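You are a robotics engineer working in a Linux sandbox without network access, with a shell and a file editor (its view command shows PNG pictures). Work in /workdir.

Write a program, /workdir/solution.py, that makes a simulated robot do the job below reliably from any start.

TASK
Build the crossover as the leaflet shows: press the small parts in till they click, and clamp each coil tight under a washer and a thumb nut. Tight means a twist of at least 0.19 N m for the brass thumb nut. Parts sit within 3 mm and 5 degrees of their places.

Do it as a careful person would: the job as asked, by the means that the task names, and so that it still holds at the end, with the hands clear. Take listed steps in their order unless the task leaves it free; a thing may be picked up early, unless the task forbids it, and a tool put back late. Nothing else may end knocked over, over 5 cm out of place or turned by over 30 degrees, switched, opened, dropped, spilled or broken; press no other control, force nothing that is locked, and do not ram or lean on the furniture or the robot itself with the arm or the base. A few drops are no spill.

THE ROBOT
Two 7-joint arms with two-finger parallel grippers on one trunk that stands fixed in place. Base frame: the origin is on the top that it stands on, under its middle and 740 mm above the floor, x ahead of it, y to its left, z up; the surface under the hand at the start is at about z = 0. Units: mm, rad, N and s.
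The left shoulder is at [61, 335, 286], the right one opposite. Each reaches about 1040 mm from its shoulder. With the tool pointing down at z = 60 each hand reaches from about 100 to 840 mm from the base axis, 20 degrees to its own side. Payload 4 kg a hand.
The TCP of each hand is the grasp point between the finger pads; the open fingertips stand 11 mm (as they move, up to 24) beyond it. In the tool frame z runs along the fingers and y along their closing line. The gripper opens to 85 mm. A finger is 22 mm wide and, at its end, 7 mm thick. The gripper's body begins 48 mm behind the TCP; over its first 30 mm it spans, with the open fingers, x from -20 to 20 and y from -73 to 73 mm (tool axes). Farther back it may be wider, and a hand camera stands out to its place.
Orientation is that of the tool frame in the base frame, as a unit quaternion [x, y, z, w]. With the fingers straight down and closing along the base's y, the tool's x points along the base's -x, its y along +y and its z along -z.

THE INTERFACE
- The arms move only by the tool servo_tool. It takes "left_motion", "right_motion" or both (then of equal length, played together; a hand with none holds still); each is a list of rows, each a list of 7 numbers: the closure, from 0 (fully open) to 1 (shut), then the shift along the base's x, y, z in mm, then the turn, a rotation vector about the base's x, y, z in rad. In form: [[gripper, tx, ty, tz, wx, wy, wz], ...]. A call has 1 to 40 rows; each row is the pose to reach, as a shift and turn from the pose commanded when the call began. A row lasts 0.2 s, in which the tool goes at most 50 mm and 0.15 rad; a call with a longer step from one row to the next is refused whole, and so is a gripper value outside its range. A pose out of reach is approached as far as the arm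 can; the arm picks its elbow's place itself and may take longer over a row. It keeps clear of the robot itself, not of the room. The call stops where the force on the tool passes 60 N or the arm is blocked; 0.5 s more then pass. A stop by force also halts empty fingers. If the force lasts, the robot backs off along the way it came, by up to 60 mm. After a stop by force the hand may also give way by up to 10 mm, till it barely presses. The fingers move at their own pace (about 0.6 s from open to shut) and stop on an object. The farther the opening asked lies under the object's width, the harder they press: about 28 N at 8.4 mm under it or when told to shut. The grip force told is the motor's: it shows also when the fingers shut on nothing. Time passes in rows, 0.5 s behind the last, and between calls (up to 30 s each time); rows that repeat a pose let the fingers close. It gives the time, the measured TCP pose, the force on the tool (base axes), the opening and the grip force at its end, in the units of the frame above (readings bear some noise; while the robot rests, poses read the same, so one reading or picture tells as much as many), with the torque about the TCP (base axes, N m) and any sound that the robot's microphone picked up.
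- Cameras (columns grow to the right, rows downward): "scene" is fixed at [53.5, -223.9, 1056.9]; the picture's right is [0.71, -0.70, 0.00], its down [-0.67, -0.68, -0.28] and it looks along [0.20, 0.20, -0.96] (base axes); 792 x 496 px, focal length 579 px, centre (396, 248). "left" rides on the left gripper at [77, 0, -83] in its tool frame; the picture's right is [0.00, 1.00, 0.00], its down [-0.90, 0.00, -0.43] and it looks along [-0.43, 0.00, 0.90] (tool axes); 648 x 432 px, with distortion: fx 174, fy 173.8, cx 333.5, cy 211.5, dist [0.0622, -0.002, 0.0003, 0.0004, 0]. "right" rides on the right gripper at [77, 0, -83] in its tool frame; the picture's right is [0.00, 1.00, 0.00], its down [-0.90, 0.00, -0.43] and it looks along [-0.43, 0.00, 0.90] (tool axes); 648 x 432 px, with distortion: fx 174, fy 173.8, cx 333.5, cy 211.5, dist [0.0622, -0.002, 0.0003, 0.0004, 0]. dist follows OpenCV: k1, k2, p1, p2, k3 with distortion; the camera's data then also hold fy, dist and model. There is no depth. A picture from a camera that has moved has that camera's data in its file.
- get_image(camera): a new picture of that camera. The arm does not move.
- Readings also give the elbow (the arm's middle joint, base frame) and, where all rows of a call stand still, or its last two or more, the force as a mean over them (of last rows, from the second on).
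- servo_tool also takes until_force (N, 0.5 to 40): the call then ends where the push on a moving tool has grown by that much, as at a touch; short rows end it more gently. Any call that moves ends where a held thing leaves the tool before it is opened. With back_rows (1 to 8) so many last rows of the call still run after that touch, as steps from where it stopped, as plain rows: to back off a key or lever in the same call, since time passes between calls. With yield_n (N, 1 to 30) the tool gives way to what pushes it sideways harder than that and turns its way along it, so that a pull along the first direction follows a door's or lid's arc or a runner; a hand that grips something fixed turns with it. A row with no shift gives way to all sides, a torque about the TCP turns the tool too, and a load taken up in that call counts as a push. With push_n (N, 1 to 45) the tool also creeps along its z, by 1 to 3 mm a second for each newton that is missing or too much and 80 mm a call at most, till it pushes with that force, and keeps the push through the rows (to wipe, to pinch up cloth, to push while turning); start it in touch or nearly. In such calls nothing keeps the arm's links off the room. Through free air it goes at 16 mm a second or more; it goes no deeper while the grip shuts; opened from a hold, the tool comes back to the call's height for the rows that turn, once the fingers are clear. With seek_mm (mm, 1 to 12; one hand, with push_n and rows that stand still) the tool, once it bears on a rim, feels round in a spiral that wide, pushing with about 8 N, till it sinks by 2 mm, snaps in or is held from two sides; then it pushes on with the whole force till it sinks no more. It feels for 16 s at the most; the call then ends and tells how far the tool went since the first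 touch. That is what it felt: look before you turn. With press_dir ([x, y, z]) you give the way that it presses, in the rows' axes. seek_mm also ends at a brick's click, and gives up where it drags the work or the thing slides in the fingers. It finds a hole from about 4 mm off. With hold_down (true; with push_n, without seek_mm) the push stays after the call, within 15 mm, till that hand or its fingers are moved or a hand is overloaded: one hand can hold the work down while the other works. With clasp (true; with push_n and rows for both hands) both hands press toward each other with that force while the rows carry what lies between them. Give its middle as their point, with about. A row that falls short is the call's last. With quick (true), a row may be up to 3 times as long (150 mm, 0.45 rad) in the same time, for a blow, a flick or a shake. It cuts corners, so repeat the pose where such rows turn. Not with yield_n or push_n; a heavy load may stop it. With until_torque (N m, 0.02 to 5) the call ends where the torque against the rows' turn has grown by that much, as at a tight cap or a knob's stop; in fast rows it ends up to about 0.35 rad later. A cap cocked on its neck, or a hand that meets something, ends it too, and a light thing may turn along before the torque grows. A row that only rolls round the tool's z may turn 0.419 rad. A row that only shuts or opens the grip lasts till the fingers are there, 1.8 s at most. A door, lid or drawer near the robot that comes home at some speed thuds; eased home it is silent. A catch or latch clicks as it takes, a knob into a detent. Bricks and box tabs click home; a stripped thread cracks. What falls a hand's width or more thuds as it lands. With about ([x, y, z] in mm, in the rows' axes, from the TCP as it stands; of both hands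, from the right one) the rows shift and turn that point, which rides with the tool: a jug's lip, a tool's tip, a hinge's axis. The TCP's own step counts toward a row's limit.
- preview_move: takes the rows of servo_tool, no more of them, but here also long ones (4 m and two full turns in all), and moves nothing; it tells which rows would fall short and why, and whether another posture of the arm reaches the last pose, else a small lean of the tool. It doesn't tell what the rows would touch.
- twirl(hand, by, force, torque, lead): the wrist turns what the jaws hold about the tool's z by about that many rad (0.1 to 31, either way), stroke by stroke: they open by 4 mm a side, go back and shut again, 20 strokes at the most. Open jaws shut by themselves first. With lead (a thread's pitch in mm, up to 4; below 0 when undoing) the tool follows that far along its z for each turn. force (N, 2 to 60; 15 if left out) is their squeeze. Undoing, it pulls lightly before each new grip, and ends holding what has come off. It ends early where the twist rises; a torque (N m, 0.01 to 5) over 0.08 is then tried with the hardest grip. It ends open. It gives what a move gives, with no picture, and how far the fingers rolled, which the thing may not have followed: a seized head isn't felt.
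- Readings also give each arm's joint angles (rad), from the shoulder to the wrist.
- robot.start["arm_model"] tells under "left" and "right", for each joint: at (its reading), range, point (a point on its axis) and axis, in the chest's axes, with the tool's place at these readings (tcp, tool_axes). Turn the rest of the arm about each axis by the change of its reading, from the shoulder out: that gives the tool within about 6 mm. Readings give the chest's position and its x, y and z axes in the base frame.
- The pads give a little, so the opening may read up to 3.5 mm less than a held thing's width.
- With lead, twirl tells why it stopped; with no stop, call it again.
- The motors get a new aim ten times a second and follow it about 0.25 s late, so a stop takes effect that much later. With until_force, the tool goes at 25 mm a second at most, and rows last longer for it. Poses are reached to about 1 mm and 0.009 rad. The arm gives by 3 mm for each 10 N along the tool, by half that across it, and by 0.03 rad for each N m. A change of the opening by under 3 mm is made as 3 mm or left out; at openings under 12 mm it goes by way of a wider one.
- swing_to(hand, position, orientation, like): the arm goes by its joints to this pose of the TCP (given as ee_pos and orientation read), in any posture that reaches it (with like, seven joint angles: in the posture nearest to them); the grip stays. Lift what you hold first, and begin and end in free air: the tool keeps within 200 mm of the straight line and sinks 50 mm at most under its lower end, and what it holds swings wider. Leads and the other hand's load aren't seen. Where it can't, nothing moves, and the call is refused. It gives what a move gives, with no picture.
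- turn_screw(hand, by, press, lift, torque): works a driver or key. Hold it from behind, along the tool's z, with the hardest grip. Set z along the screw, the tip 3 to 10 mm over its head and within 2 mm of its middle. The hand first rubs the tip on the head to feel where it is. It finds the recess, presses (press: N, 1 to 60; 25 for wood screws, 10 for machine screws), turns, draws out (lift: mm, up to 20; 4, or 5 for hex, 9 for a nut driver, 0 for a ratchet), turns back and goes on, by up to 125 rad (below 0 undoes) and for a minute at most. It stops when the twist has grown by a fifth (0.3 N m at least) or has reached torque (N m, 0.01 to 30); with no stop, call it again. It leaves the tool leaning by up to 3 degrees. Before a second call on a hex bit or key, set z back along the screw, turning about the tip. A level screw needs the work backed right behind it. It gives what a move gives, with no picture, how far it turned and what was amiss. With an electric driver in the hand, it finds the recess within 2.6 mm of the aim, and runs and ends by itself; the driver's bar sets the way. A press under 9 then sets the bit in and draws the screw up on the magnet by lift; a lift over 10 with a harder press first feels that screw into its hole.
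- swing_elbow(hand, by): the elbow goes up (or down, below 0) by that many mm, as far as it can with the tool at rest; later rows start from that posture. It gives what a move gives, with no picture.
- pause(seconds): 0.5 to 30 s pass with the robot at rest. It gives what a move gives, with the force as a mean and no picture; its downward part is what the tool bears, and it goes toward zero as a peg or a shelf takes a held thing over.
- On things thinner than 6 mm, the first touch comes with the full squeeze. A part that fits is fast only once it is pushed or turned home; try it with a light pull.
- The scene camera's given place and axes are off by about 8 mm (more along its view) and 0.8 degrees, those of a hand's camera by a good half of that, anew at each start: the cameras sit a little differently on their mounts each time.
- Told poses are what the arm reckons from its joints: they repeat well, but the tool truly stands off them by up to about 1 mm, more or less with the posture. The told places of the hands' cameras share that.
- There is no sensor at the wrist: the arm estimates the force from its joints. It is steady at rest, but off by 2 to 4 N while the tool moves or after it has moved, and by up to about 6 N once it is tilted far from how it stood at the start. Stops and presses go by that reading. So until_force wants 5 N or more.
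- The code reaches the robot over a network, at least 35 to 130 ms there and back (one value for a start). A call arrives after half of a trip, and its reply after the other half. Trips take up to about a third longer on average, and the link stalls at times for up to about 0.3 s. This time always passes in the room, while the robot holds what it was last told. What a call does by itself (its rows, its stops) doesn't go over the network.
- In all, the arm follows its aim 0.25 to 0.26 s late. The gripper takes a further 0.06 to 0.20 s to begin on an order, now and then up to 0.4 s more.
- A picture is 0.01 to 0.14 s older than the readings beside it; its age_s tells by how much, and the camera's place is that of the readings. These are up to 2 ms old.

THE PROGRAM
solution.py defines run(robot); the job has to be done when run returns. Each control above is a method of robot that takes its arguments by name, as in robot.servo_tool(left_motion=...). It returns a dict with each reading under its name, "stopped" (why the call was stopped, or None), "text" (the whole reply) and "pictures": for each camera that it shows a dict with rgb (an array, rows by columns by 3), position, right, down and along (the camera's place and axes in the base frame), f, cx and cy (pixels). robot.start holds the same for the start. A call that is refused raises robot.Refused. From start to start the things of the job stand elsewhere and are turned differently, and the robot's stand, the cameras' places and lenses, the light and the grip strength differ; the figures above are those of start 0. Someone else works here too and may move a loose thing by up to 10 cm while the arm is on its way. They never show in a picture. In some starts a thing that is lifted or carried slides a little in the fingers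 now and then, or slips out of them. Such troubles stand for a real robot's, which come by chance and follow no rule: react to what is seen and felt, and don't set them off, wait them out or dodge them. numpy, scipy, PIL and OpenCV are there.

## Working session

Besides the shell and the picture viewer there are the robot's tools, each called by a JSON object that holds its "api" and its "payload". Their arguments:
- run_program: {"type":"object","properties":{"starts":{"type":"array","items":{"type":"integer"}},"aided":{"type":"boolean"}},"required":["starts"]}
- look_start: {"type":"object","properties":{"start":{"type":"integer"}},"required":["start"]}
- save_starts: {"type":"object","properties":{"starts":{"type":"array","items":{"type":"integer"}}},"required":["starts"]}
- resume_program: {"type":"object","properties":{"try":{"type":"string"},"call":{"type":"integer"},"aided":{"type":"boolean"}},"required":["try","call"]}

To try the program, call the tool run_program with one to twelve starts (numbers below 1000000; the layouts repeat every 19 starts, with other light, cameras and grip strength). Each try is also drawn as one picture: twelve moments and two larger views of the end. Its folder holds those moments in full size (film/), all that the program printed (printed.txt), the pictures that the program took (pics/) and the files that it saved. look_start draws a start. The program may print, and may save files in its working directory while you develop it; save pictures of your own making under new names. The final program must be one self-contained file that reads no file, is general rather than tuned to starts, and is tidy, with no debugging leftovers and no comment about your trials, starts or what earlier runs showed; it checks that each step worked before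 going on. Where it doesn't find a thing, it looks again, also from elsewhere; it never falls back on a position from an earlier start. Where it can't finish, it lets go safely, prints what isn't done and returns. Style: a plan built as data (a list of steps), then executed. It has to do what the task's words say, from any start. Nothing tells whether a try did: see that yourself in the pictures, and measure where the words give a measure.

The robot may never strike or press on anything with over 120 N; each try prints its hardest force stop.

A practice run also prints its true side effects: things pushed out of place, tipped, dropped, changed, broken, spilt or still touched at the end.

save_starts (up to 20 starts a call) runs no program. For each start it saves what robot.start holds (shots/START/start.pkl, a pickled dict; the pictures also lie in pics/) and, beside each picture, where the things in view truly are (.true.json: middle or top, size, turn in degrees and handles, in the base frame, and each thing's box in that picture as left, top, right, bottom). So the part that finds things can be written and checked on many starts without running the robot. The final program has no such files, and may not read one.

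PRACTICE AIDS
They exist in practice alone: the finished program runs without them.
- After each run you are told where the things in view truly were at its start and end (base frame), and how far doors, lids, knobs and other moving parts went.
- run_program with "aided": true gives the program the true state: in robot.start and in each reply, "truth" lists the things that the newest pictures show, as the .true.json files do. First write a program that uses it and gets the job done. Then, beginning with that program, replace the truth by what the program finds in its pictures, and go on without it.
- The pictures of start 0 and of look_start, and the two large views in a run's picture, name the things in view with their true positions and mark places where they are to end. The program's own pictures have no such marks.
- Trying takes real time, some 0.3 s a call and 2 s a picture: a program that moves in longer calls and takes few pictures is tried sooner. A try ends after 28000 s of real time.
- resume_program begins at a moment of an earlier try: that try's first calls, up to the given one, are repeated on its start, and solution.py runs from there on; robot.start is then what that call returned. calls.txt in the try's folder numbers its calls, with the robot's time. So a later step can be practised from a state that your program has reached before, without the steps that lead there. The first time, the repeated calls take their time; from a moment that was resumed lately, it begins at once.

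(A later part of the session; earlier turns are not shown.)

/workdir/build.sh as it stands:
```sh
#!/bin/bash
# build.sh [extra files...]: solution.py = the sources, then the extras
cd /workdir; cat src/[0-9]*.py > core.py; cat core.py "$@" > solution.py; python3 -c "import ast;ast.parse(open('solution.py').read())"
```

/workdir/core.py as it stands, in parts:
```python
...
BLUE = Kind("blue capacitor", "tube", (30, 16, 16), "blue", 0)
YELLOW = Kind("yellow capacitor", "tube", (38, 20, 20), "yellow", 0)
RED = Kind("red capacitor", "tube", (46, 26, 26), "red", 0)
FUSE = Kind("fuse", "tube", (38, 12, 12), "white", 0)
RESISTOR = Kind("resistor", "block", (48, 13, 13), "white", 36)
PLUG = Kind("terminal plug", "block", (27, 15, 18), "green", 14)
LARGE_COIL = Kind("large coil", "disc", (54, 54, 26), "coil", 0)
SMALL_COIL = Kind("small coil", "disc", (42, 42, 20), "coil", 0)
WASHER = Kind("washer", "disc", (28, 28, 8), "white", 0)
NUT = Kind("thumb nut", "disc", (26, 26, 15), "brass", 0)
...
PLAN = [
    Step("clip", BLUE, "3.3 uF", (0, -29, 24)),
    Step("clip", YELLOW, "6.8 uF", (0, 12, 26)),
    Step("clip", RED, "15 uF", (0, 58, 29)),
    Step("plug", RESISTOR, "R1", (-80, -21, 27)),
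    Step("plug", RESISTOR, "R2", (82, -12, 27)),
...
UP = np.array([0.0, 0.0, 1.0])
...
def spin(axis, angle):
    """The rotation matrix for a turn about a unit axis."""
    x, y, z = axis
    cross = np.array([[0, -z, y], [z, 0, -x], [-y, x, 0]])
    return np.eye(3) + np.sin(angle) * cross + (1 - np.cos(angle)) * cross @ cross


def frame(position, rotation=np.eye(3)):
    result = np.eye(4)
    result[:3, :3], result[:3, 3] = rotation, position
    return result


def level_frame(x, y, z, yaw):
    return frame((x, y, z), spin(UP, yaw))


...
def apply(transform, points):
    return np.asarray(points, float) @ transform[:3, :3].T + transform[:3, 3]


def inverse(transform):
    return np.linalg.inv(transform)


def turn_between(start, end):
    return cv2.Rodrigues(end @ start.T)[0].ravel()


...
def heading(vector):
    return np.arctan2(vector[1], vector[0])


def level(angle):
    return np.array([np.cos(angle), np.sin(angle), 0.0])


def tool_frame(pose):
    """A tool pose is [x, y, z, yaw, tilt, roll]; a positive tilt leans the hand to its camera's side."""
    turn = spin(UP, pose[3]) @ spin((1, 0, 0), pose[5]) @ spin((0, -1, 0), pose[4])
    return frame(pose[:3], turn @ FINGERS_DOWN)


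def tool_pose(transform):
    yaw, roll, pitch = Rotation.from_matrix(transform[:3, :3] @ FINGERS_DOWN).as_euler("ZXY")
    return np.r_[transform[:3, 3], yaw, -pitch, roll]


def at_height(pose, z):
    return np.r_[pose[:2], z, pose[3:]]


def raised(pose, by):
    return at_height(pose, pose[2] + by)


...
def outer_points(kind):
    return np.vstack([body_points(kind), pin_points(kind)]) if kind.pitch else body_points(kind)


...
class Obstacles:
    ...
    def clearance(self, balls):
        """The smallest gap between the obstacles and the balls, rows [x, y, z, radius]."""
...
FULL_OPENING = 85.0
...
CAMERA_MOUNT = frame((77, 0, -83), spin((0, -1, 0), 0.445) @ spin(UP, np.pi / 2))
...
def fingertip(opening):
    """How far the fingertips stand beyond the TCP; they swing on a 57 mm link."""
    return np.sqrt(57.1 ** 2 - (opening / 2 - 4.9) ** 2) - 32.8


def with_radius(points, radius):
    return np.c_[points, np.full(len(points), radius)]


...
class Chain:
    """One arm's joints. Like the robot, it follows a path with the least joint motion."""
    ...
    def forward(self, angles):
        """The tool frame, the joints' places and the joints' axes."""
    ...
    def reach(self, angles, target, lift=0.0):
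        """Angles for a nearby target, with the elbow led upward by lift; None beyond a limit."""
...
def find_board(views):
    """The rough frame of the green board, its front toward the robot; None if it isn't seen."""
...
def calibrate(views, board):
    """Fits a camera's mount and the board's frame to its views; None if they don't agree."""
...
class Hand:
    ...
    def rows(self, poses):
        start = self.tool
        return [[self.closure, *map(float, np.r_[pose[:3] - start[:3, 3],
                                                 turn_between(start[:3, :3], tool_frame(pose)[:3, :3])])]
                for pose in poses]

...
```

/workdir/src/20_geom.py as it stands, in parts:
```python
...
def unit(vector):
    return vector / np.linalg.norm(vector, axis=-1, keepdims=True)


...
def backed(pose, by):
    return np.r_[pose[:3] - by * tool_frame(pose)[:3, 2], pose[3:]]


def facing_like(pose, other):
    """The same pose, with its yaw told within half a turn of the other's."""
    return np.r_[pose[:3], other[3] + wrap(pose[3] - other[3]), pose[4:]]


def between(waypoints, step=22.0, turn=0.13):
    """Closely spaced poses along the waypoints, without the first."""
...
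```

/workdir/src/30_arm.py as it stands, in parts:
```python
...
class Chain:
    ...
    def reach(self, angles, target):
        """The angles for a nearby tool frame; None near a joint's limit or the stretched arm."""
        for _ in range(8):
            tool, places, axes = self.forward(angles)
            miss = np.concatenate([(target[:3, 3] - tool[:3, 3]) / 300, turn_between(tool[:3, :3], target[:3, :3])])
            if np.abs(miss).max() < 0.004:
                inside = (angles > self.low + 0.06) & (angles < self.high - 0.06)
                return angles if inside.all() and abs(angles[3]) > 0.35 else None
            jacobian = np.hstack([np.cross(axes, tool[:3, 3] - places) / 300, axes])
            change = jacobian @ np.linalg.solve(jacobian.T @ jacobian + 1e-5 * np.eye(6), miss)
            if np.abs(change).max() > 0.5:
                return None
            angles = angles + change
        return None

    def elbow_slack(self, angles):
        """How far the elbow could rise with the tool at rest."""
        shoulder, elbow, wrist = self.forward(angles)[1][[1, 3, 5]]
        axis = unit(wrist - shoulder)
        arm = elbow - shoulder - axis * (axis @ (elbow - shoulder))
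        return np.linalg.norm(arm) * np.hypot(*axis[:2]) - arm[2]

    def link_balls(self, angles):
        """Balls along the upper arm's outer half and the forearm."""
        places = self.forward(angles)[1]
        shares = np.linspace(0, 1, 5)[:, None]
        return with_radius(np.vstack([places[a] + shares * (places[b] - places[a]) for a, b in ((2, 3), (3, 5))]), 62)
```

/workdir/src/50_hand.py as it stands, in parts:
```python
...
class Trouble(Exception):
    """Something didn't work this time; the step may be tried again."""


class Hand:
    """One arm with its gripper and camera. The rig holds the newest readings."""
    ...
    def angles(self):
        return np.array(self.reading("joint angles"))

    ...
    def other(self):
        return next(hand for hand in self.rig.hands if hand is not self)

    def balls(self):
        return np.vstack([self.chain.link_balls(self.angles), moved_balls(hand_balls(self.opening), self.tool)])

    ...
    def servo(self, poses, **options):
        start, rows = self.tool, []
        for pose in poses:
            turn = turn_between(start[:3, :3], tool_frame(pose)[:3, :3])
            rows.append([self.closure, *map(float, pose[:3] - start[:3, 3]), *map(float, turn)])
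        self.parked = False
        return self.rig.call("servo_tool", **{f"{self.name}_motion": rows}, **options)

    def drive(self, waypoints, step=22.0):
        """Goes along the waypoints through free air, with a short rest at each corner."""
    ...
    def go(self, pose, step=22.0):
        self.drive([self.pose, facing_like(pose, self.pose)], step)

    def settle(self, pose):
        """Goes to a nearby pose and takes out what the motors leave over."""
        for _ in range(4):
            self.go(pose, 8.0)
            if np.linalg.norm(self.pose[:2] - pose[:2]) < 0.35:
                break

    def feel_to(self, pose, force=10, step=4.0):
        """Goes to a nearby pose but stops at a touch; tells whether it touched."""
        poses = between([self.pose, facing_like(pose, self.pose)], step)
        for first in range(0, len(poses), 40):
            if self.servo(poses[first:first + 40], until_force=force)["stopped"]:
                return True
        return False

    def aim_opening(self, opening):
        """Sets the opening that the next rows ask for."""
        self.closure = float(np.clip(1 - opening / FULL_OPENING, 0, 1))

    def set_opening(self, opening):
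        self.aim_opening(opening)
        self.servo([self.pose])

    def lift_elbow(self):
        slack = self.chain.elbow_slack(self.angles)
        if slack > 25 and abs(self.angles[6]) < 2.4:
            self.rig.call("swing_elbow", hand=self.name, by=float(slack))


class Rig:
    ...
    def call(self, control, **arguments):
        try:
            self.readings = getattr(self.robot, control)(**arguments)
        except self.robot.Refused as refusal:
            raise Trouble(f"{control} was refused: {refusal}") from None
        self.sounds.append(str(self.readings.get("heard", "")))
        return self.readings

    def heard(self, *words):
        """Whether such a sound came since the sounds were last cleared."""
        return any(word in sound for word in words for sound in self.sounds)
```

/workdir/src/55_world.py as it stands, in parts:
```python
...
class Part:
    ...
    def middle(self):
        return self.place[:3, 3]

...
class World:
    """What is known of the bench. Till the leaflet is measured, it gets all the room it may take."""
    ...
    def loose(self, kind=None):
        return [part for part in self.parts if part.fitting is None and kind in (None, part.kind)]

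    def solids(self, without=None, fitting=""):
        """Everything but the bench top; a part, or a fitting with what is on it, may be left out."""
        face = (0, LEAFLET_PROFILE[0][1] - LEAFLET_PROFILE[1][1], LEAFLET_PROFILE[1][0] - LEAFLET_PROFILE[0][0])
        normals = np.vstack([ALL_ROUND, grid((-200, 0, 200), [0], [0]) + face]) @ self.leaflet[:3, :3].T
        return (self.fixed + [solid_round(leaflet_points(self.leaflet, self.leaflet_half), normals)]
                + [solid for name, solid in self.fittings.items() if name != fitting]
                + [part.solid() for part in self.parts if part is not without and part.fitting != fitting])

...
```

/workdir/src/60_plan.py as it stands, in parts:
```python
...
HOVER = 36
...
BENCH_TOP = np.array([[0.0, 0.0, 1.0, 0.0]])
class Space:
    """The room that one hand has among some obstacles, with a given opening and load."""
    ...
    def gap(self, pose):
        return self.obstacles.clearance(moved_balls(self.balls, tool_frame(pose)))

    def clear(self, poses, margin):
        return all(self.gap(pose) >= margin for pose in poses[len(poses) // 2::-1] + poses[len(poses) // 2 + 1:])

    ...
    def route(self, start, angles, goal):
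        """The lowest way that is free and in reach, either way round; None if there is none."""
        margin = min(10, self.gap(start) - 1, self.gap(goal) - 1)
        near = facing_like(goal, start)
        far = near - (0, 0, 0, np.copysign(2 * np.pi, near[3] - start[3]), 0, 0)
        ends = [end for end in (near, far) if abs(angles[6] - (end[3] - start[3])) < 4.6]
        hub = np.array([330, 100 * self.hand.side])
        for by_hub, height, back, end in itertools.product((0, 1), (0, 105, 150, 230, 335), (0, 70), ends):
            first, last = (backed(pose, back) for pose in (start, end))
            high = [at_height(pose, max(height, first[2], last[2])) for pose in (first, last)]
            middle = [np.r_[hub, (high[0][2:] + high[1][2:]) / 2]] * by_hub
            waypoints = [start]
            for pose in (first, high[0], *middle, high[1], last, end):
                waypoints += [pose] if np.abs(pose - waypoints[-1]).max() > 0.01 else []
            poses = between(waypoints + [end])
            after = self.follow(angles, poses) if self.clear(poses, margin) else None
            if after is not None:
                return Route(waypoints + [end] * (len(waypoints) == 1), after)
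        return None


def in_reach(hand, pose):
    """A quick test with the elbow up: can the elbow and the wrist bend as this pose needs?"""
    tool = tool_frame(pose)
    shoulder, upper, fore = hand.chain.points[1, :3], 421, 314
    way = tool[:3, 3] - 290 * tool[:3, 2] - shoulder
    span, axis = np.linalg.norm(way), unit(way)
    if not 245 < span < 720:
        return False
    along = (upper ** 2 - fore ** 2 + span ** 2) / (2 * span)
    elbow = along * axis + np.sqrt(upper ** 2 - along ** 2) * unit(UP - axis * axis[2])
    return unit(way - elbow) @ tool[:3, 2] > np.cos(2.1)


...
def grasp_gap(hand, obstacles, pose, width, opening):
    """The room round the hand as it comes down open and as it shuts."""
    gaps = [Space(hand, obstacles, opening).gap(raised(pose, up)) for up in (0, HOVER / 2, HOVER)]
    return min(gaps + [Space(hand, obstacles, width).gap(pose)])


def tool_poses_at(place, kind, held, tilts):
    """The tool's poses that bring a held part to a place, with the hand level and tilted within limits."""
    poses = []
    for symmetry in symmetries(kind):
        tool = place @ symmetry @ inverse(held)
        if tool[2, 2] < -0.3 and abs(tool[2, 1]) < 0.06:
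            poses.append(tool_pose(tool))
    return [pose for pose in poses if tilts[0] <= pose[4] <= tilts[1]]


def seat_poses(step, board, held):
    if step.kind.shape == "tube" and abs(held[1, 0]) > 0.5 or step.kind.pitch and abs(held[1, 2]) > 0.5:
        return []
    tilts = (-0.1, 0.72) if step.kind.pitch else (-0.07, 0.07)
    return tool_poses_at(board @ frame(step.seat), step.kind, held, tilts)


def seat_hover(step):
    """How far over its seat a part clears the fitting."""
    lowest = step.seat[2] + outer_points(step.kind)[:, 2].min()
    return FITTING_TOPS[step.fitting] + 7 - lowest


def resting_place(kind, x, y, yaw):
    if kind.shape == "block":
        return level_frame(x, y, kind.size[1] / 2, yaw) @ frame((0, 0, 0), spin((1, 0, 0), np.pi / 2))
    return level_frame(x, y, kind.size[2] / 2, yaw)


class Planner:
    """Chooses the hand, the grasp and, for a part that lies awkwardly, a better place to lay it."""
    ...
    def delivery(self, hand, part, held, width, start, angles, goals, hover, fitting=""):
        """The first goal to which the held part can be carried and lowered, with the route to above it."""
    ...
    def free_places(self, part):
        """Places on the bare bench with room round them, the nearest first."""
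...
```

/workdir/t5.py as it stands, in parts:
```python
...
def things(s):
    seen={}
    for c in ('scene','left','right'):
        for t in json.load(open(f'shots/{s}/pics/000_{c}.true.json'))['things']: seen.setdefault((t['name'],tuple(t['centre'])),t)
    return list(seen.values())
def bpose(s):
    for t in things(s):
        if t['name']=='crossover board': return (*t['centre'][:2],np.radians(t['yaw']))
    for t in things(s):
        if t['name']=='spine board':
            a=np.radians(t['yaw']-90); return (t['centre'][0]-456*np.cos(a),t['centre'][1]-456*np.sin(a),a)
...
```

```bash
cd /workdir && cat > src/70_build.py <<'E'
# ---------------------------------------------------------------- building

HIGH = 335
ATTEMPTS = 12
# Calibration poses over the board, and the places that each hand surveys: for the left hand, in the board's frame.
BOARD_VIEWS = [(0, 35, 105, 0, 0), (0, 10, 95, 0, 0.35), (-15, 0, 100, 0.8, -0.3), (0, 0, 130, 1.2, 0),
               (20, 0, 100, 1.57, 0), (0, -25, 100, 2.6, -0.1)]
SURVEY_POINTS = [(-60, -230), (-260, -200), (-280, -10), (-290, 170)]


class Builder:
    def __init__(self, robot):
        self.rig = Rig(robot)
        self.world = self.planner = None

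    # ---- getting about

    def travel(self, hand, goals, opening=None, margin=1.0):
        """Goes to the first of these poses to which there is a free way; tells whether there was one."""
        opening = hand.opening if opening is None else opening
        obstacles = Obstacles(self.world.solids(hand.part) + [BENCH_TOP], hand.other.balls())
        space = Space(hand, obstacles, opening, hand.part and hand.part.kind, hand.held)
        for goal in goals:
            route = in_reach(hand, goal) and space.gap(goal) > margin and space.route(hand.pose, hand.angles, goal)
            if route:
                if hand.part is None:
                    hand.aim_opening(opening)
                hand.drive(route.waypoints)
                return True
        return False

    def park(self, hand):
        if not hand.parked:
            shoulder, yaw = hand.chain.points[1, :2], hand.pose[3] + 0.5 * hand.angles[6]
            spots = [shoulder + reach * level(hand.side * angle)[:2]
                     for angle in (0.35, 0, -0.3) for reach in (300, 270)]
            if not self.travel(hand, [np.r_[spot, HIGH, yaw, 0, 0] for spot in spots], margin=30):
                raise Trouble(f"the {hand.name} hand has no way out of the other's way")
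            hand.lift_elbow()
            hand.parked, hand.parked_balls = True, hand.balls()

    def look_over(self, hand, point, height=250, turn=0.0):
        """A picture from straight over a point; None if this hand can't get there."""
        self.park(hand.other)
        poses = []
        for up, yaw in itertools.product((0, 90), (0, 0.8, -0.8, 1.6, -1.6, 2.4, -2.4, np.pi)):
            pose = np.array([0, 0, 0, hand.pose[3] + turn + yaw, -0.3, 0])
            pose[:3] = np.r_[point[:2], height + up] - apply(tool_frame(pose), CAMERA_MOUNT[:3, 3])
            poses.append(pose)
        return hand.look() if self.travel(hand, poses, FULL_OPENING, margin=15) else None

    # ---- finding things

    def find_bench(self):
        for hand in self.rig.hands:
            hand.aim_opening(FULL_OPENING)
            hand.go(at_height(hand.pose, HIGH))
        views = []
        for x, y, tilt in ((310, 210, 0), (340, 150, -0.3), (340, 300, -0.3)):
            for hand in self.rig.hands:
                hand.go(np.array([x, y * hand.side, HIGH, 0, tilt, 0]))
                views.append(hand.look())
            board = find_board(views)
            if board is not None:
                self.world = World(board)
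                self.planner = Planner(self.rig, self.world)
                return views
        raise Trouble("the board is nowhere to be seen")

    def calibrate_hand(self, hand):
        self.park(hand.other)
        board, views = self.world.board, []
        for up in (0, 25, 50):
            for x, y, z, yaw, tilt in BOARD_VIEWS:
                pose = np.r_[apply(board, (x * hand.side, y, z + up)), heading(board[:3, 1]) + yaw * hand.side, tilt, 0]
                if self.travel(hand, [pose, raised(pose, 40)], FULL_OPENING, margin=10):
                    views.append(hand.look())
            fit = calibrate(views, board) if len(views) >= 4 else None
            if fit:
                hand.mount, hand.board = fit
                return views
        raise Trouble(f"the {hand.name} camera doesn't make out the board's print")

    def survey(self, hand, height=250, turn=0.0):
        views = [self.look_over(hand, apply(self.world.board, (x * hand.side, y, 0)), height, turn)
                 for x, y in SURVEY_POINTS]
        return [view for view in views if view]

    def prepare(self):
        views = self.find_bench()
        for hand, view in zip(self.rig.hands, views[-2:]):
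            self.calibrate_hand(hand)
            view.mount = hand.mount
        left, right = self.rig.hands
        self.world = self.planner.world = World(left.board)
        self.world.leaflet, self.world.leaflet_half = find_leaflet(self.world, views[-2:]), LEAFLET_HALF + 3
        update_parts(self.world, self.survey(right) + self.survey(left))

    def search_near(self, hand, point):
        """Looks round a point from two sides and takes in what lies there now."""
        views = [self.look_over(hand, point, 230), self.look_over(hand, point + (45, 0, 0), 210, 1.2 * hand.side)]
        update_parts(self.world, [view for view in views if view])

    def search(self, kind):
        for (height, turn), hand in itertools.product(((220, 0.8), (300, -0.8)), self.rig.hands):
            if self.world.loose(kind):
                return
            update_parts(self.world, self.survey(hand, height, turn * hand.side))
            self.search_near(hand, self.world.board[:3, 3])
        if not self.world.loose(kind):
            raise Trouble(f"no {kind.name} is to be seen")

    # ---- taking and laying down

    def pick(self, move):
        """Takes the part; tells False if it no longer lies as the move was planned."""
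        hand, part, grasp = move.hand, move.part, move.grasp
        self.park(hand.other)
        if not self.travel(hand, [raised(grasp.pose, HOVER)], grasp.opening):
            raise Trouble(f"the way to the {part.kind.name} is blocked")
        relative = inverse(part.place) @ tool_frame(grasp.pose)
        if not measure_part(self.world, part, hand.look()):
            self.world.parts.remove(part)
            self.search_near(hand, part.middle)
            return False
        pose = facing_like(tool_pose(part.place @ relative), grasp.pose)
        obstacles = self.planner.obstacles(hand, part, bench=False)
        if (np.abs((pose - grasp.pose) / (8, 8, 3, 0.15, 0.1, 0.1)).max() > 1
                or grasp_gap(hand, obstacles, pose, grasp.width, grasp.opening) < 0.5):
            return False
        hand.settle(raised(pose, HOVER - 8))
        if hand.feel_to(pose) and hand.feel_to(pose) and hand.pose[2] > pose[2] + 2:
            self.world.parts.remove(part)
            raise Trouble(f"the fingers met something on the way down to the {part.kind.name}", part.middle)
        hand.set_opening(0)
        if not -3.6 < hand.opening - grasp.width < 1.6:
            hand.set_opening(grasp.opening)
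            self.world.parts.remove(part)
            raise Trouble(f"the fingers didn't get the {part.kind.name} squarely", part.middle)
        hand.part, hand.held = part, centred(inverse(hand.tool) @ part.place, inverse(relative))
        hand.held = measure_held(hand, hand.look(), first=True)
        hand.go(raised(pose, HOVER), 12.0)
        return True

    def carry(self, hand, goals, hover, fitting=""):
        """Brings the held part over one of the goals and tells which; None if none can be had."""
        found = self.planner.delivery(hand, hand.part, hand.held, hand.opening, hand.pose, hand.angles,
                                      goals, hover, fitting)
        if found is None:
            return None
        hand.drive(found[1].waypoints)
        if hand.opening < min(hand.part.kind.size) - 4:
            raise Trouble(f"the {hand.part.kind.name} slipped out of the fingers")
        return found[0]

    def let_go(self, hand):
        hand.part.place = hand.tool @ hand.held
        hand.part = hand.held = None
        hand.set_opening(hand.opening + 9)

    def lay_down(self, hand, places):
        part = hand.part
        for place in places:
            goal = self.carry(hand, tool_poses_at(place, part.kind, hand.held, (-1.1, 0.8)), HOVER)
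            if goal is not None:
                hand.feel_to(raised(goal, -0.5), force=8)
                self.let_go(hand)
                part.place = place
                hand.go(raised(hand.pose, HOVER), 12.0)
                return
        raise Trouble(f"there is no room to lay the {part.kind.name} down")

    # ---- the leaflet's actions; each begins with the part in the hand

    def over_seat(self, hand, step):
        """Holds the part over its seat, allowing for any slide; gives the tool's pose at the seat."""
        hover = seat_hover(step)
        goal = self.carry(hand, seat_poses(step, hand.board, hand.held), hover, step.fitting)
        if goal is None:
            raise Trouble(f"there is no way to bring the {step.kind.name} to {step.fitting}")
        seat = tool_frame(goal) @ hand.held
        hand.held = measure_held(hand, hand.look())
        goal = tool_pose(seat @ inverse(hand.held))
        hand.settle(raised(goal, hover - 3))
        self.rig.sounds.clear()
        return goal

    def lower(self, hand, goal, within):
        """Lowers the part with a light touch till it is within a height of its seat."""
        for _ in range(2):
            hand.feel_to(raised(goal, -1), step=2.5)
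            if hand.pose[2] < goal[2] + within:
                return True
        return False

    def feel_in(self, hand, goal, within):
        """Lowers the part onto its stud or into its holes, feeling round for them if it bears on a rim."""
        if self.lower(hand, goal, within):
            return
        hand.servo([hand.pose] * 2, push_n=9, seek_mm=4, press_dir=[0, 0, -1])
        if not self.lower(hand, np.r_[hand.pose[:2], goal[2:]], within):
            raise Trouble(f"the {hand.part.kind.name} doesn't find its way in")

    def press_home(self, hand, step, part):
        """Presses on the part's top with the shut fingertips till it clicks."""
        top = apply(hand.board, step.seat) + UP * step.kind.size[2] / 2
        pose = np.r_[top + UP * fingertip(0), hand.pose[3], 0, 0]
        hand.go(raised(hand.pose, step.kind.size[2] + 14), 12.0)
        hand.aim_opening(0)
        hand.go(raised(pose, 24))
        hand.settle(raised(pose, 11))
        for force in (22, 34):
            hand.feel_to(raised(pose, -0.3 * force - 2), force, step=1.5)
            if self.rig.heard("snap", "click"):
                return
        part.fitting = None
        raise Trouble(f"the {step.kind.name} doesn't click in", part.middle)

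    def clip_in(self, hand, step):
        part, goal = hand.part, self.over_seat(hand, step)
        along = hand.board[:3, 0]
        for shift in (0, 1.5, -1.5):
            aim = np.r_[goal[:3] + shift * along, goal[3:]]
            if shift:
                hand.settle(raised(aim, seat_hover(step) - 3))
            if self.lower(hand, raised(aim, 3), 4.5):
                break
        else:
            raise Trouble(f"the {step.kind.name} doesn't lie down in its clip")
        self.let_go(hand)
        if not self.rig.heard("snap", "click"):
            self.press_home(hand, step, part)

    def plug_in(self, hand, step):
        part, goal = hand.part, self.over_seat(hand, step)
        self.feel_in(hand, goal, 6.5)
        if not self.rig.heard("snap", "click"):
            hand.feel_to(np.r_[hand.pose[:2], goal[2] - 6, goal[3:]], force=20, step=1.5)
        self.let_go(hand)
        if not self.rig.heard("snap", "click"):
            self.press_home(hand, step, part)

    def slide_on(self, hand, step):
        self.feel_in(hand, self.over_seat(hand, step), 2.5)
        self.let_go(hand)

    def screw_on(self, hand, step):
        goal = self.over_seat(hand, step)
        self.feel_in(hand, goal, seat_hover(step) - 7)
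        self.let_go(hand)
        for _ in range(7):
            reply = self.rig.call("twirl", hand=hand.name, by=31, force=15, torque=NUT_TORQUE, lead=THREAD_PITCH)
            if reply["stopped"] or hand.pose[2] < goal[2] - 1.5:
                break
        hand.aim_opening(hand.opening)

    # ---- a whole step

    def try_step(self, step):
        """One pick and place; tells whether it finished the step."""
        self.search(step.kind)
        move = self.planner.choose(step)
        hand, part = move.hand, move.part
        if not self.pick(move):
            return False
        if move.rest is not None:
            self.lay_down(hand, itertools.chain([move.rest], self.planner.free_places(part)))
            return False
        getattr(self, step.action)(hand, step)
        part.place, part.fitting = hand.board @ frame(step.seat), step.fitting
        hand.go(raised(hand.pose, HOVER), 12.0)
        if not is_seated(part, hand.look()):
            self.world.parts.remove(part)
            raise Trouble(f"the {step.kind.name} doesn't sit as it should", part.middle)
        hand.lift_elbow()
        return True

    def recover(self, where):
        """Frees the working hand, lays down what it holds and looks again where things may have changed."""
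        for hand in self.rig.hands:
            if hand.parked:
                continue
            if hand.part and hand.opening < min(hand.part.kind.size) - 4:
                self.world.parts.remove(hand.part)
                where, hand.part, hand.held = hand.pose[:3], None, None
            self.travel(hand, [raised(hand.pose, 45), backed(hand.pose, 60)], margin=-20)
            if hand.part:
                hand.part.place = hand.tool @ hand.held
                self.lay_down(hand, self.planner.free_places(hand.part))
            hand.lift_elbow()
            if where is not None:
                self.search_near(hand, where)
            return

    def do(self, step):
        trouble = None
        for _ in range(ATTEMPTS):
            try:
                if trouble:
                    self.recover(trouble.where)
                trouble = None
                if self.try_step(step):
                    return
            except Trouble as error:
                print(f"{step.fitting}: {error}")
                trouble = error
        raise Trouble(f"the {step.kind.name} could not be fitted")

    def stand_clear(self):
        """Lays down whatever is still held and takes both hands away."""
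        for hand in self.rig.hands:
            try:
                if hand.part:
                    self.recover(None)
                self.park(hand)
            except Trouble as trouble:
                print(trouble)


def run(robot):
    builder, todo = Builder(robot), list(PLAN)
    try:
        builder.prepare()
        while todo:
            builder.do(todo[0])
            todo.pop(0)
    except Trouble as trouble:
        print(f"Stopped: {trouble}")
    if builder.world:
        builder.stand_clear()
    for step in todo:
        print(f"Not done: {step.kind.name} at {step.fitting}")
    if not todo:
        print("The crossover is built.")
E
python3 - <<'E'
s=open('/workdir/src/50_hand.py').read()
s=s.replace('''the step may be tried again."""
''','''the step may be tried again, after a look at where."""

    def __init__(self, what, where=None):
        super().__init__(what)
        self.where = where
''')
open('/workdir/src/50_hand.py','w').write(s)
s=open('/workdir/src/60_plan.py').read()
s=s.replace('''def tool_poses_at(''','''def centred(held, planned):
    """A part's frame in the hand once the jaws have squared it and drawn it to their middle."""
    turn = turn_between(planned[:3, :3], held[:3, :3])[1]
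    return frame(held[:3, 3] * (1, 0, 1), spin((0, 1, 0), turn) @ planned[:3, :3])


def tool_poses_at(''')
open('/workdir/src/60_plan.py','w').write(s)
E
cat > fake.py <<'E'
"""Kinematic stand-in for the robot, to try the planner on all layouts."""
import sys,time,io,contextlib,pickle,numpy as np,core
from core import *
with contextlib.redirect_stdout(io.StringIO()):
    from t5 import things,bpose
np.set_printoptions(suppress=True,linewidth=160,precision=2)
exec(open('/workdir/xtruth.py').read())
class Fake:
    class Refused(Exception): pass
    def __init__(s,n):
        s.start=pickle.load(open(f'shots/{n}/start.pkl','rb')); s.r={k:v for k,v in s.start.items() if k!='pictures'}
        s.ch={h:Chain(s.start,h) for h in('left','right')}; s.q={h:np.array(s.start[h+'_joint angles']) for h in s.ch}; s.t=0; s.calls=0; s.pics=0
        s.T={h:frame(s.r[h+'_ee_pos'],Rotation.from_quat(s.r[h+'_orientation']).as_matrix()) for h in s.ch}; s.width=None
    def out(s,h,**k):
        s.r=dict(s.r,stopped=None,heard='snap'); s.r.update(k); s.calls+=1
        s.r[h+'_ee_pos']=s.T[h][:3,3].tolist(); s.r[h+'_orientation']=Rotation.from_matrix(s.T[h][:3,:3]).as_quat().tolist(); s.r[h+'_joint angles']=s.q[h].tolist(); return s.r
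    def servo_tool(s,left_motion=None,right_motion=None,**k):
        h='left' if left_motion else 'right'; rows=left_motion or right_motion; T0=s.T[h].copy(); assert len(rows)<=40
        c=s.ch[h]; lo,hi=c.low,c.high; c.low,c.high=lo-.06,hi+.06
        for r in rows:
            T=frame(T0[:3,3]+r[1:4],cv2.Rodrigues(np.array(r[4:]))[0]@T0[:3,:3])
            assert np.linalg.norm(T[:3,3]-s.T[h][:3,3])<=50 and np.linalg.norm(turn_between(T[:3,:3],s.T[h][:3,:3]))<=.15
            q=c.reach(s.q[h],T)
            if q is None: print('   UNREACHABLE',h,tool_pose(T),s.q[h]); break
            s.q[h],s.T[h]=q,T; s.t+=.2
        c.low,c.high=lo,hi; s.t+=.5
        w=85*(1-rows[-1][0])
        if w>1: s.width=None
        s.r[h+'_grip_width']=s.width if w<1 and s.width else w
        return s.out(h)
    def swing_elbow(s,hand,by):
        c=s.ch[hand]
        for i in range(60):
            tool,pl,ax=c.forward(s.q[hand]); J=np.hstack([np.cross(ax,tool[:3,3]-pl)/300,ax]).T
            n=np.linalg.svd(J)[2][-1]; rise=np.cross(ax[:3],pl[3]-pl[:3])[:,2]@n[:3]
            q=c.reach(s.q[hand]+n*np.sign(rise)*.04,s.T[hand])
            if q is None or c.elbow_slack(q)<3: break
            s.q[hand]=q
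        return s.out(hand)
    def twirl(s,hand,**k): return s.out(hand,stopped='twist')
def trial(n,seed=0,verbose=True):
    rng=np.random.default_rng(seed); rob=Fake(n); bp=bpose(n); B=level_frame(bp[0],bp[1],0,bp[2]); TH=things(n)
    def look(h): rob.pics+=1; return type('V',(),{})()
    core.Hand.look=look; core.find_board=lambda v:B; core.calibrate=lambda v,b:(CAMERA_MOUNT,B)
    lf=[o for o in TH if o['name']=='leaflet' and abs(apply(inverse(B),o['centre'])[0])<200]
    core.find_leaflet=lambda w,v: level_frame(*lf[0]['centre'][:2],0,np.radians(lf[0]['yaw'])) if lf else B@frame((0,240,0))
    parts=[truth_part(o) for o in TH if kind_of(o)]
    def upd(w,v):
        if not w.parts:
            w.parts=parts
            if seed:
                for p in parts:
                    for _ in range(50):
                        a=rng.uniform(0,6.28); q=p.middle+rng.uniform(20,100)*level(a); P=resting_place(p.kind,q[0],q[1],rng.uniform(0,6.28))
                        pts=with_radius(apply(P,outer_points(p.kind)),0); pts[:,2]=np.maximum(pts[:,2],5)
                        l=apply(inverse(B),q)
                        if Obstacles(w.solids(p)).clearance(pts)>8 and q[0]>60 and -420<l[0]<430 and l[1]>-400: p.place=P; break
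    core.update_parts=upd; core.measure_part=lambda w,p,v:True; core.measure_held=lambda h,v,first=False:h.held; core.is_seated=lambda p,v:True
    b=Builder(rob); t0=time.time(); b.prepare(); notes=[f'prep {time.time()-t0:.0f}s/{rob.pics}p']
    ch=b.planner.choose
    def choose(step):
        t=time.time(); m=ch(step); rob.width=m.grasp.width
        notes.append(f"{'' if m.rest is None else '*'}{m.hand.name[0]}:{step.kind.name.split()[0][:4]}"+(f"(t{m.grasp.pose[4]:.1f} r{m.grasp.rank:.1f})" if m.grasp.rank<2.5 else '')+(f'[{time.time()-t:.0f}s]' if time.time()-t>3 else '')); return m
    b.planner.choose=choose
    so=core.Hand.set_opening
    def seto(h,o):
        if o==0: rob.width=b_last[0]
        so(h,o)
    b_last=[0]; pk=b.pick
    def pick(m): b_last[0]=m.grasp.width; return pk(m)
    b.pick=pick; core.Hand.set_opening=seto; core.ATTEMPTS=4; bad=0
    for step in PLAN:
        if not b.world.loose(step.kind): notes.append('none'); continue
        try: b.do(step)
        except Trouble as t: notes.append(f'FAIL {step.kind.name} {[p.middle for p in b.world.loose(step.kind)]}'); bad+=1
    b.stand_clear(); core.Hand.set_opening=so
    print(n,seed,f'{time.time()-t0:.0f}s sim {rob.t:.0f} calls {rob.calls} pics {rob.pics}',' '.join(notes),flush=True); return bad
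if __name__=='__main__':
    seed=int(sys.argv[1])
    for n in sys.argv[2:]: trial(int(n),seed)
E
cat > xtruth.py <<'E'

KINDS={'blue cap':BLUE,'yellow cap':YELLOW,'red cap':RED,'fuse':FUSE,'resistor':RESISTOR,'plug':PLUG,'large copper':LARGE_COIL,'small copper':SMALL_COIL,'clamp washer':WASHER,'thumb nut':NUT}
def kind_of(o): return next((k for n,k in KINDS.items() if n in o['name']),None)
def truth_part(o):
    k=kind_of(o); c=np.array(o['centre']); y=np.radians(o['yaw'])
    if k.shape=='block':
        P=level_frame(*c,y)@frame((0,0,0),spin((1,0,0),np.radians(o['tilt'])))@frame((0,0,4))
        if abs(o['tilt']-90)<3: P[2,3]=round((c[2]-k.size[1]/2)/12)*12+k.size[1]/2
    else:
        P=level_frame(*c,y); h=k.size[2]/2; z=round((c[2]-h)/12)*12+h
        if abs(z-c[2])<.8: P[2,3]=z
        elif k.shape=='tube' and c[2]-h<11: P=P@frame((0,0,0),spin((0,1,0),-np.radians(o['tilt'])))
    return Part(k,P)
E
./build.sh && time python3 fake.py 0 0
```

```text
Traceback (most recent call last):
  File "/workdir/fake.py", line 80, in <module>
    for n in sys.argv[2:]: trial(int(n),seed)
                           ~~~~~^^^^^^^^^^^^^
  File "/workdir/fake.py", line 59, in trial
    b=Builder(rob); t0=time.time(); b.prepare(); notes=[f'prep {time.time()-t0:.0f}s/{rob.pics}p']
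                                    ~~~~~~~~~^^
  File "/workdir/core.py", line 1029, in prepare
    self.calibrate_hand(hand)
    ~~~~~~~~~~~~~~~~~~~^^^^^^
  File "/workdir/core.py", line 1008, in calibrate_hand
    self.park(hand.other)
    ~~~~~~~~~^^^^^^^^^^^^
  File "/workdir/core.py", line 975, in park
    raise Trouble(f"the {hand.name} hand has no way out of the other's way")
core.Trouble: the right hand has no way out of the other's way

real	0m2.023s
user	0m1.828s
sys	0m0.310s
```

```bash
cd /workdir && cat > t9.py <<'E'
from fake import *
rob=Fake(0); b=Builder(rob); h=b.rig.hands[1]
print(h.chain.points, h.chain.forward(h.angles)[0], h.tool, h.chain.low,h.chain.high)
b.world=World(level_frame(390,20,0,-np.pi/2))
g=np.array([342,-433,335,1,0,0]); sp=Space(h,Obstacles(b.world.solids()+[BENCH_TOP],h.other.balls()),85)
print(in_reach(h,g),sp.gap(g),sp.gap(h.pose),h.angles)
E
python3 t9.py
```

```text
[[  60.13 -329.68  157.3     1.  ]
 [  56.63 -333.78  285.6     1.  ]
 [ 142.77 -415.24  459.6     1.  ]
 [ 229.6  -487.71  637.      1.  ]
 [ 385.04 -348.75  633.6     1.  ]
 [ 465.61 -280.11  630.1     1.  ]
 [ 465.71 -279.71  462.6     1.  ]] [[  -1.     -0.      0.    465.67]
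 [  -0.      1.     -0.   -280.04]
 [  -0.     -0.     -1.    320.54]
 [   0.      0.      0.      1.  ]] [[  -1.    -0.     0.   465.9]
 [   0.     1.     0.  -279.8]
 [  -0.     0.    -1.   320.9]
 [   0.     0.     0.     1. ]] [-3.05 -2.2  -3.05  0.03 -3.05 -2.04 -3.05] [3.05 2.2  3.05 2.53 3.05 2.04 3.05]
True 170.67169189453125 150.92282104492188 [-0.7   0.6  -1.42  1.51  0.59  1.54  2.44]
```

```bash
cd /workdir && sed -i 's/hand.pose\[3\] + 0.5 \* hand.angles\[6\]/hand.pose[3] + 0.5 * hand.side * hand.angles[6]/' src/70_build.py && sed -i 's/abs(angles\[6\] - (end\[3\] - start\[3\])) < 4.6/abs(angles[6] - self.hand.side * (end[3] - start[3])) < 4.6/; s/ - 290 \* tool/ - 309 * tool/' src/60_plan.py && ./build.sh && time python3 fake.py 0 0
```

```text
15 uF: the left hand has no way out of the other's way
15 uF: the left hand has no way out of the other's way
15 uF: the left hand has no way out of the other's way
15 uF: the left hand has no way out of the other's way
2 A: the right hand has no way out of the other's way
2 A: the right hand has no way out of the other's way
2 A: the right hand has no way out of the other's way
2 A: the right hand has no way out of the other's way
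OUT: there is no safe way to take the terminal plug
OUT: there is no safe way to take the terminal plug
OUT: there is no safe way to take the terminal plug
OUT: there is no safe way to take the terminal plug
right stud: there is no safe way to take the thumb nut
right stud: there is no safe way to take the thumb nut
right stud: there is no safe way to take the thumb nut
right stud: there is no safe way to take the thumb nut
0 0 309s sim 441 calls 213 pics 69 prep 2s/21p r:blue *l:yell(t-0.6 r0.5)[17s] l:yell r:red r:red r:red r:red FAIL red capacitor [array([ 482., -258.,   25.])] *l:resi[8s] r:resi *r:resi[3s] r:resi l:fuse l:fuse l:fuse l:fuse FAIL fuse [array([ 226., -199.,    6.])] *r:term[4s] r:term FAIL terminal plug [array([ 419.95, -153.37,    7.5 ])] l:larg l:smal l:wash r:wash l:thum FAIL thumb nut [array([311. , 302. ,   7.5])]
real	5m9.122s
user	4m59.368s
sys	0m13.909s
```

```bash
cd /workdir && cat > t9.py <<'E'
from fake import *
import fake
op=Builder.park
def park(s,h):
    try: op(s,h)
    except Trouble:
        print('PARK',h.name,h.pose,h.angles)
        sp=Space(h,Obstacles(s.world.solids()+[BENCH_TOP],h.other.balls()),h.opening)
        g=np.r_[h.chain.points[1,:2]+300*level(h.side*.35)[:2],335,h.pose[3]+.5*h.side*h.angles[6],0,0]
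        print(in_reach(h,g),sp.gap(g),sp.gap(h.pose))
        ps=between([h.pose,at_height(h.pose,335),g]); q=h.angles
        for p in ps:
            q=h.chain.reach(q,tool_frame(p)); print(p,q,sp.gap(p),q is not None and sp.obstacles.clearance(h.chain.link_balls(q)))
            if q is None: break
        sys.exit()
Builder.park=park
trial(0)
E
python3 t9.py
```

```text
PARK left [402.    20.    85.07   1.57  -0.     0.  ] [ 1.14  0.69  0.62  1.78  2.62 -0.84 -1.84]
True 158.49270629882812 25.584575653076172
[402.    20.   105.9    1.57  -0.     0.  ] [ 1.16  0.66  0.65  1.76  2.65 -0.89 -1.86] 46.41192626953125 70.87312316894531
[402.    20.   126.73   1.57  -0.     0.  ] [ 1.17  0.63  0.67  1.74  2.67 -0.94 -1.88] 67.2392807006836 69.79920959472656
[402.    20.   147.55   1.57  -0.     0.  ] [ 1.19  0.6   0.69  1.72  2.7  -0.99 -1.9 ] 88.0666275024414 68.61970520019531
[402.    20.   168.38   1.57  -0.     0.  ] [ 1.2   0.57  0.71  1.69  2.73 -1.04 -1.93] 108.89398193359375 67.37062072753906
[402.    20.   189.21   1.57  -0.     0.  ] [ 1.21  0.54  0.72  1.66  2.75 -1.1  -1.95] 126.02151489257812 66.09031677246094
[402.    20.   210.04   1.57  -0.     0.  ] [ 1.22  0.51  0.74  1.62  2.77 -1.15 -1.96] 140.74867248535156 66.79046630859375
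[402.    20.   230.86   1.57  -0.     0.  ] [ 1.23  0.49  0.75  1.58  2.79 -1.21 -1.98] 155.475830078125 69.11224365234375
[402.    20.   251.69   1.57  -0.     0.  ] [ 1.23  0.47  0.76  1.54  2.81 -1.26 -2.  ] 175.20338439941406 71.10415649414062
[402.    20.   272.52   1.57  -0.     0.  ] [ 1.23  0.45  0.77  1.5   2.82 -1.32 -2.01] 196.03073120117188 72.77777099609375
[402.    20.   293.35   1.57  -0.     0.  ] [ 1.24  0.44  0.77  1.45  2.84 -1.38 -2.02] 216.85809326171875 74.14456176757812
[402.    20.   314.17   1.57  -0.     0.  ] [ 1.23  0.43  0.78  1.4   2.85 -1.44 -2.04] 236.81126403808594 75.214599609375
[402.    20.   335.     1.57  -0.     0.  ] [ 1.23  0.42  0.78  1.34  2.85 -1.5  -2.04] 246.23751831054688 75.995361328125
[399.04  40.92 335.     1.52  -0.     0.  ] [ 1.23  0.38  0.78  1.4   2.88 -1.48 -1.98] 248.40618896484375 79.38809204101562
[396.08  61.85 335.     1.48  -0.     0.  ] [ 1.22  0.33  0.78  1.45  2.91 -1.46 -1.92] 250.6419677734375 82.45431518554688
[393.12  82.77 335.     1.43  -0.     0.  ] [ 1.21  0.29  0.78  1.5   2.94 -1.44 -1.85] 252.94509887695312 85.11807250976562
[390.16 103.7  335.     1.39  -0.     0.  ] [ 1.2   0.25  0.78  1.54  2.96 -1.42 -1.79] 255.31561279296875 87.3907470703125
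[387.19 124.62 335.     1.34  -0.     0.  ] [ 1.18  0.21  0.78  1.58  2.99 -1.41 -1.73] 257.7532958984375 89.28680419921875
[384.23 145.55 335.     1.3   -0.     0.  ] None 257.2974853515625 False
```

```bash
cd /workdir && python3 - <<'E'
s=open('src/30_arm.py').read()
s=s.replace('''None near a joint's limit or the stretched arm."""''','''None near a joint's limit or a straight elbow or wrist."""''')
s=s.replace("return angles if inside.all() and abs(angles[3]) > 0.35 else None","return angles if inside.all() and angles[3] > 0.35 and angles[5] > 0.18 else None")
open('src/30_arm.py','w').write(s)
s=open('src/60_plan.py').read()
s=s.replace("    return unit(way - elbow) @ tool[:3, 2] > np.cos(2.1)","    return np.cos(2.05) < unit(way - elbow) @ tool[:3, 2] < np.cos(0.12)")
open('src/60_plan.py','w').write(s)
s=open('fake.py').read()
s=s.replace("core.ATTEMPTS=4","core.ATTEMPTS=3")
s=s.replace("t=time.time(); m=ch(step);","""t=time.time()
        try: m=ch(step)
        except Trouble as e:
            pickle.dump((b.rig.readings,b.world,step,[{k:v for k,v in vars(h).items() if k!='rig'} for h in b.rig.hands]),open(f'v/fail_{n}_{seed}_{step.kind.name[:4]}.pkl','wb')); raise KeyError(f'{time.time()-t:.0f}s')
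       """)
s=s.replace("except Trouble as t: notes","except (Trouble,KeyError) as t: notes").replace("FAIL {step","FAIL {t} {step")
open('fake.py','w').write(s)
E
./build.sh; time python3 -m cProfile -s cumtime fake.py 0 0 | head -45 | cut -c1-400
```

```text
0 0 124s sim 451 calls 220 pics 75 prep 3s/21p r:blue *l:yell(t-0.6 r0.5)[17s] l:yell r:red *l:resi l:resi[4s] *l:resi[6s] l:resi[5s] l:fuse r:term FAIL '1s' terminal plug [array([ 419.95, -153.37,    7.5 ])] l:larg l:smal l:wash r:wash l:thum FAIL '74s' thumb nut [array([311. , 302. ,   7.5])]
         44240155 function calls (44223927 primitive calls) in 124.582 seconds

   Ordered by: cumulative time

   ncalls  tottime  percall  cumtime  percall filename:lineno(function)
    513/1    0.004    0.000  124.584  124.584 {built-in method builtins.exec}
        1    0.000    0.000  124.584  124.584 fake.py:1(<module>)
        1    0.000    0.000  124.185  124.185 fake.py:41(trial)
       14    0.000    0.000  121.396    8.671 core.py:1232(do)
       17    0.001    0.000  121.396    7.141 core.py:1196(try_step)
       17    0.001    0.000  116.907    6.877 fake.py:61(choose)
       17    0.000    0.000  116.904    6.877 core.py:926(choose)
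   170190    1.582    0.000   98.967    0.001 core.py:711(gap)
      298    0.148    0.000   95.978    0.322 core.py:726(route)
        5    0.000    0.000   92.732   18.546 core.py:930(<lambda>)
        5    0.002    0.000   92.732   18.546 core.py:910(resting_move)
      205    0.006    0.000   90.497    0.441 core.py:873(can_move)
     4094    0.030    0.000   89.332    0.022 core.py:714(clear)
     4132    0.041    0.000   89.293    0.022 {built-in method builtins.all}
   157289    0.117    0.000   89.259    0.001 core.py:715(<genexpr>)
   180761   33.867    0.000   88.445    0.000 core.py:234(clearance)
       50    0.001    0.000   58.732    1.175 core.py:889(direct_move)
       14    0.000    0.000   34.561    2.469 core.py:914(<genexpr>)
   317920    6.481    0.000   34.455    0.000 _linalg.py:2623(norm)
  1296945   29.440    0.000   29.440    0.000 {method 'reduce' of 'numpy.ufunc' objects}
       99    0.051    0.001   25.824    0.261 core.py:842(grasps)
       18    0.000    0.000   19.786    1.099 core.py:929(<lambda>)
   180761   18.854    0.000   18.854    0.000 {method 'reduceat' of 'numpy.ufunc' objects}
     4065    0.035    0.000   13.098    0.003 core.py:790(grasp_gap)
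    53466    0.017    0.000   13.067    0.000 {built-in method builtins.max}
     5400    0.007    0.000   13.049    0.002 core.py:851(<genexpr>)
     6919    0.010    0.000    9.499    0.001 core.py:891(goals)
     5844    0.303    0.000    9.117    0.002 core.py:802(tool_poses_at)
   243322    1.085    0.000    9.047    0.000 core.py:130(tool_frame)
   926400    6.377    0.000    8.982    0.000 core.py:80(spin)
     6931    0.023    0.000    8.849    0.001 core.py:812(seat_poses)
   521875    4.357    0.000    6.162    0.000 _index_tricks_impl.py:344(__getitem__)
    79447    1.457    0.000    5.974    0.000 core.py:136(tool_pose)
      930    0.033    0.000    4.982    0.005 core.py:717(follow)
       47    0.001    0.000    4.895    0.104 core.py:955(travel)
        2    0.000    0.000    4.385    2.193 core.py:931(<lambda>)
       39    0.001    0.000    4.343    0.111 core.py:858(delivery)
    17999    0.342    0.000    4.024    0.000 core.py:265(hand_balls)
    16590    0.013    0.000    3.685    0.000 core.py:705(__init__)
real	2m4.754s
user	1m57.823s
sys	0m8.588s
```

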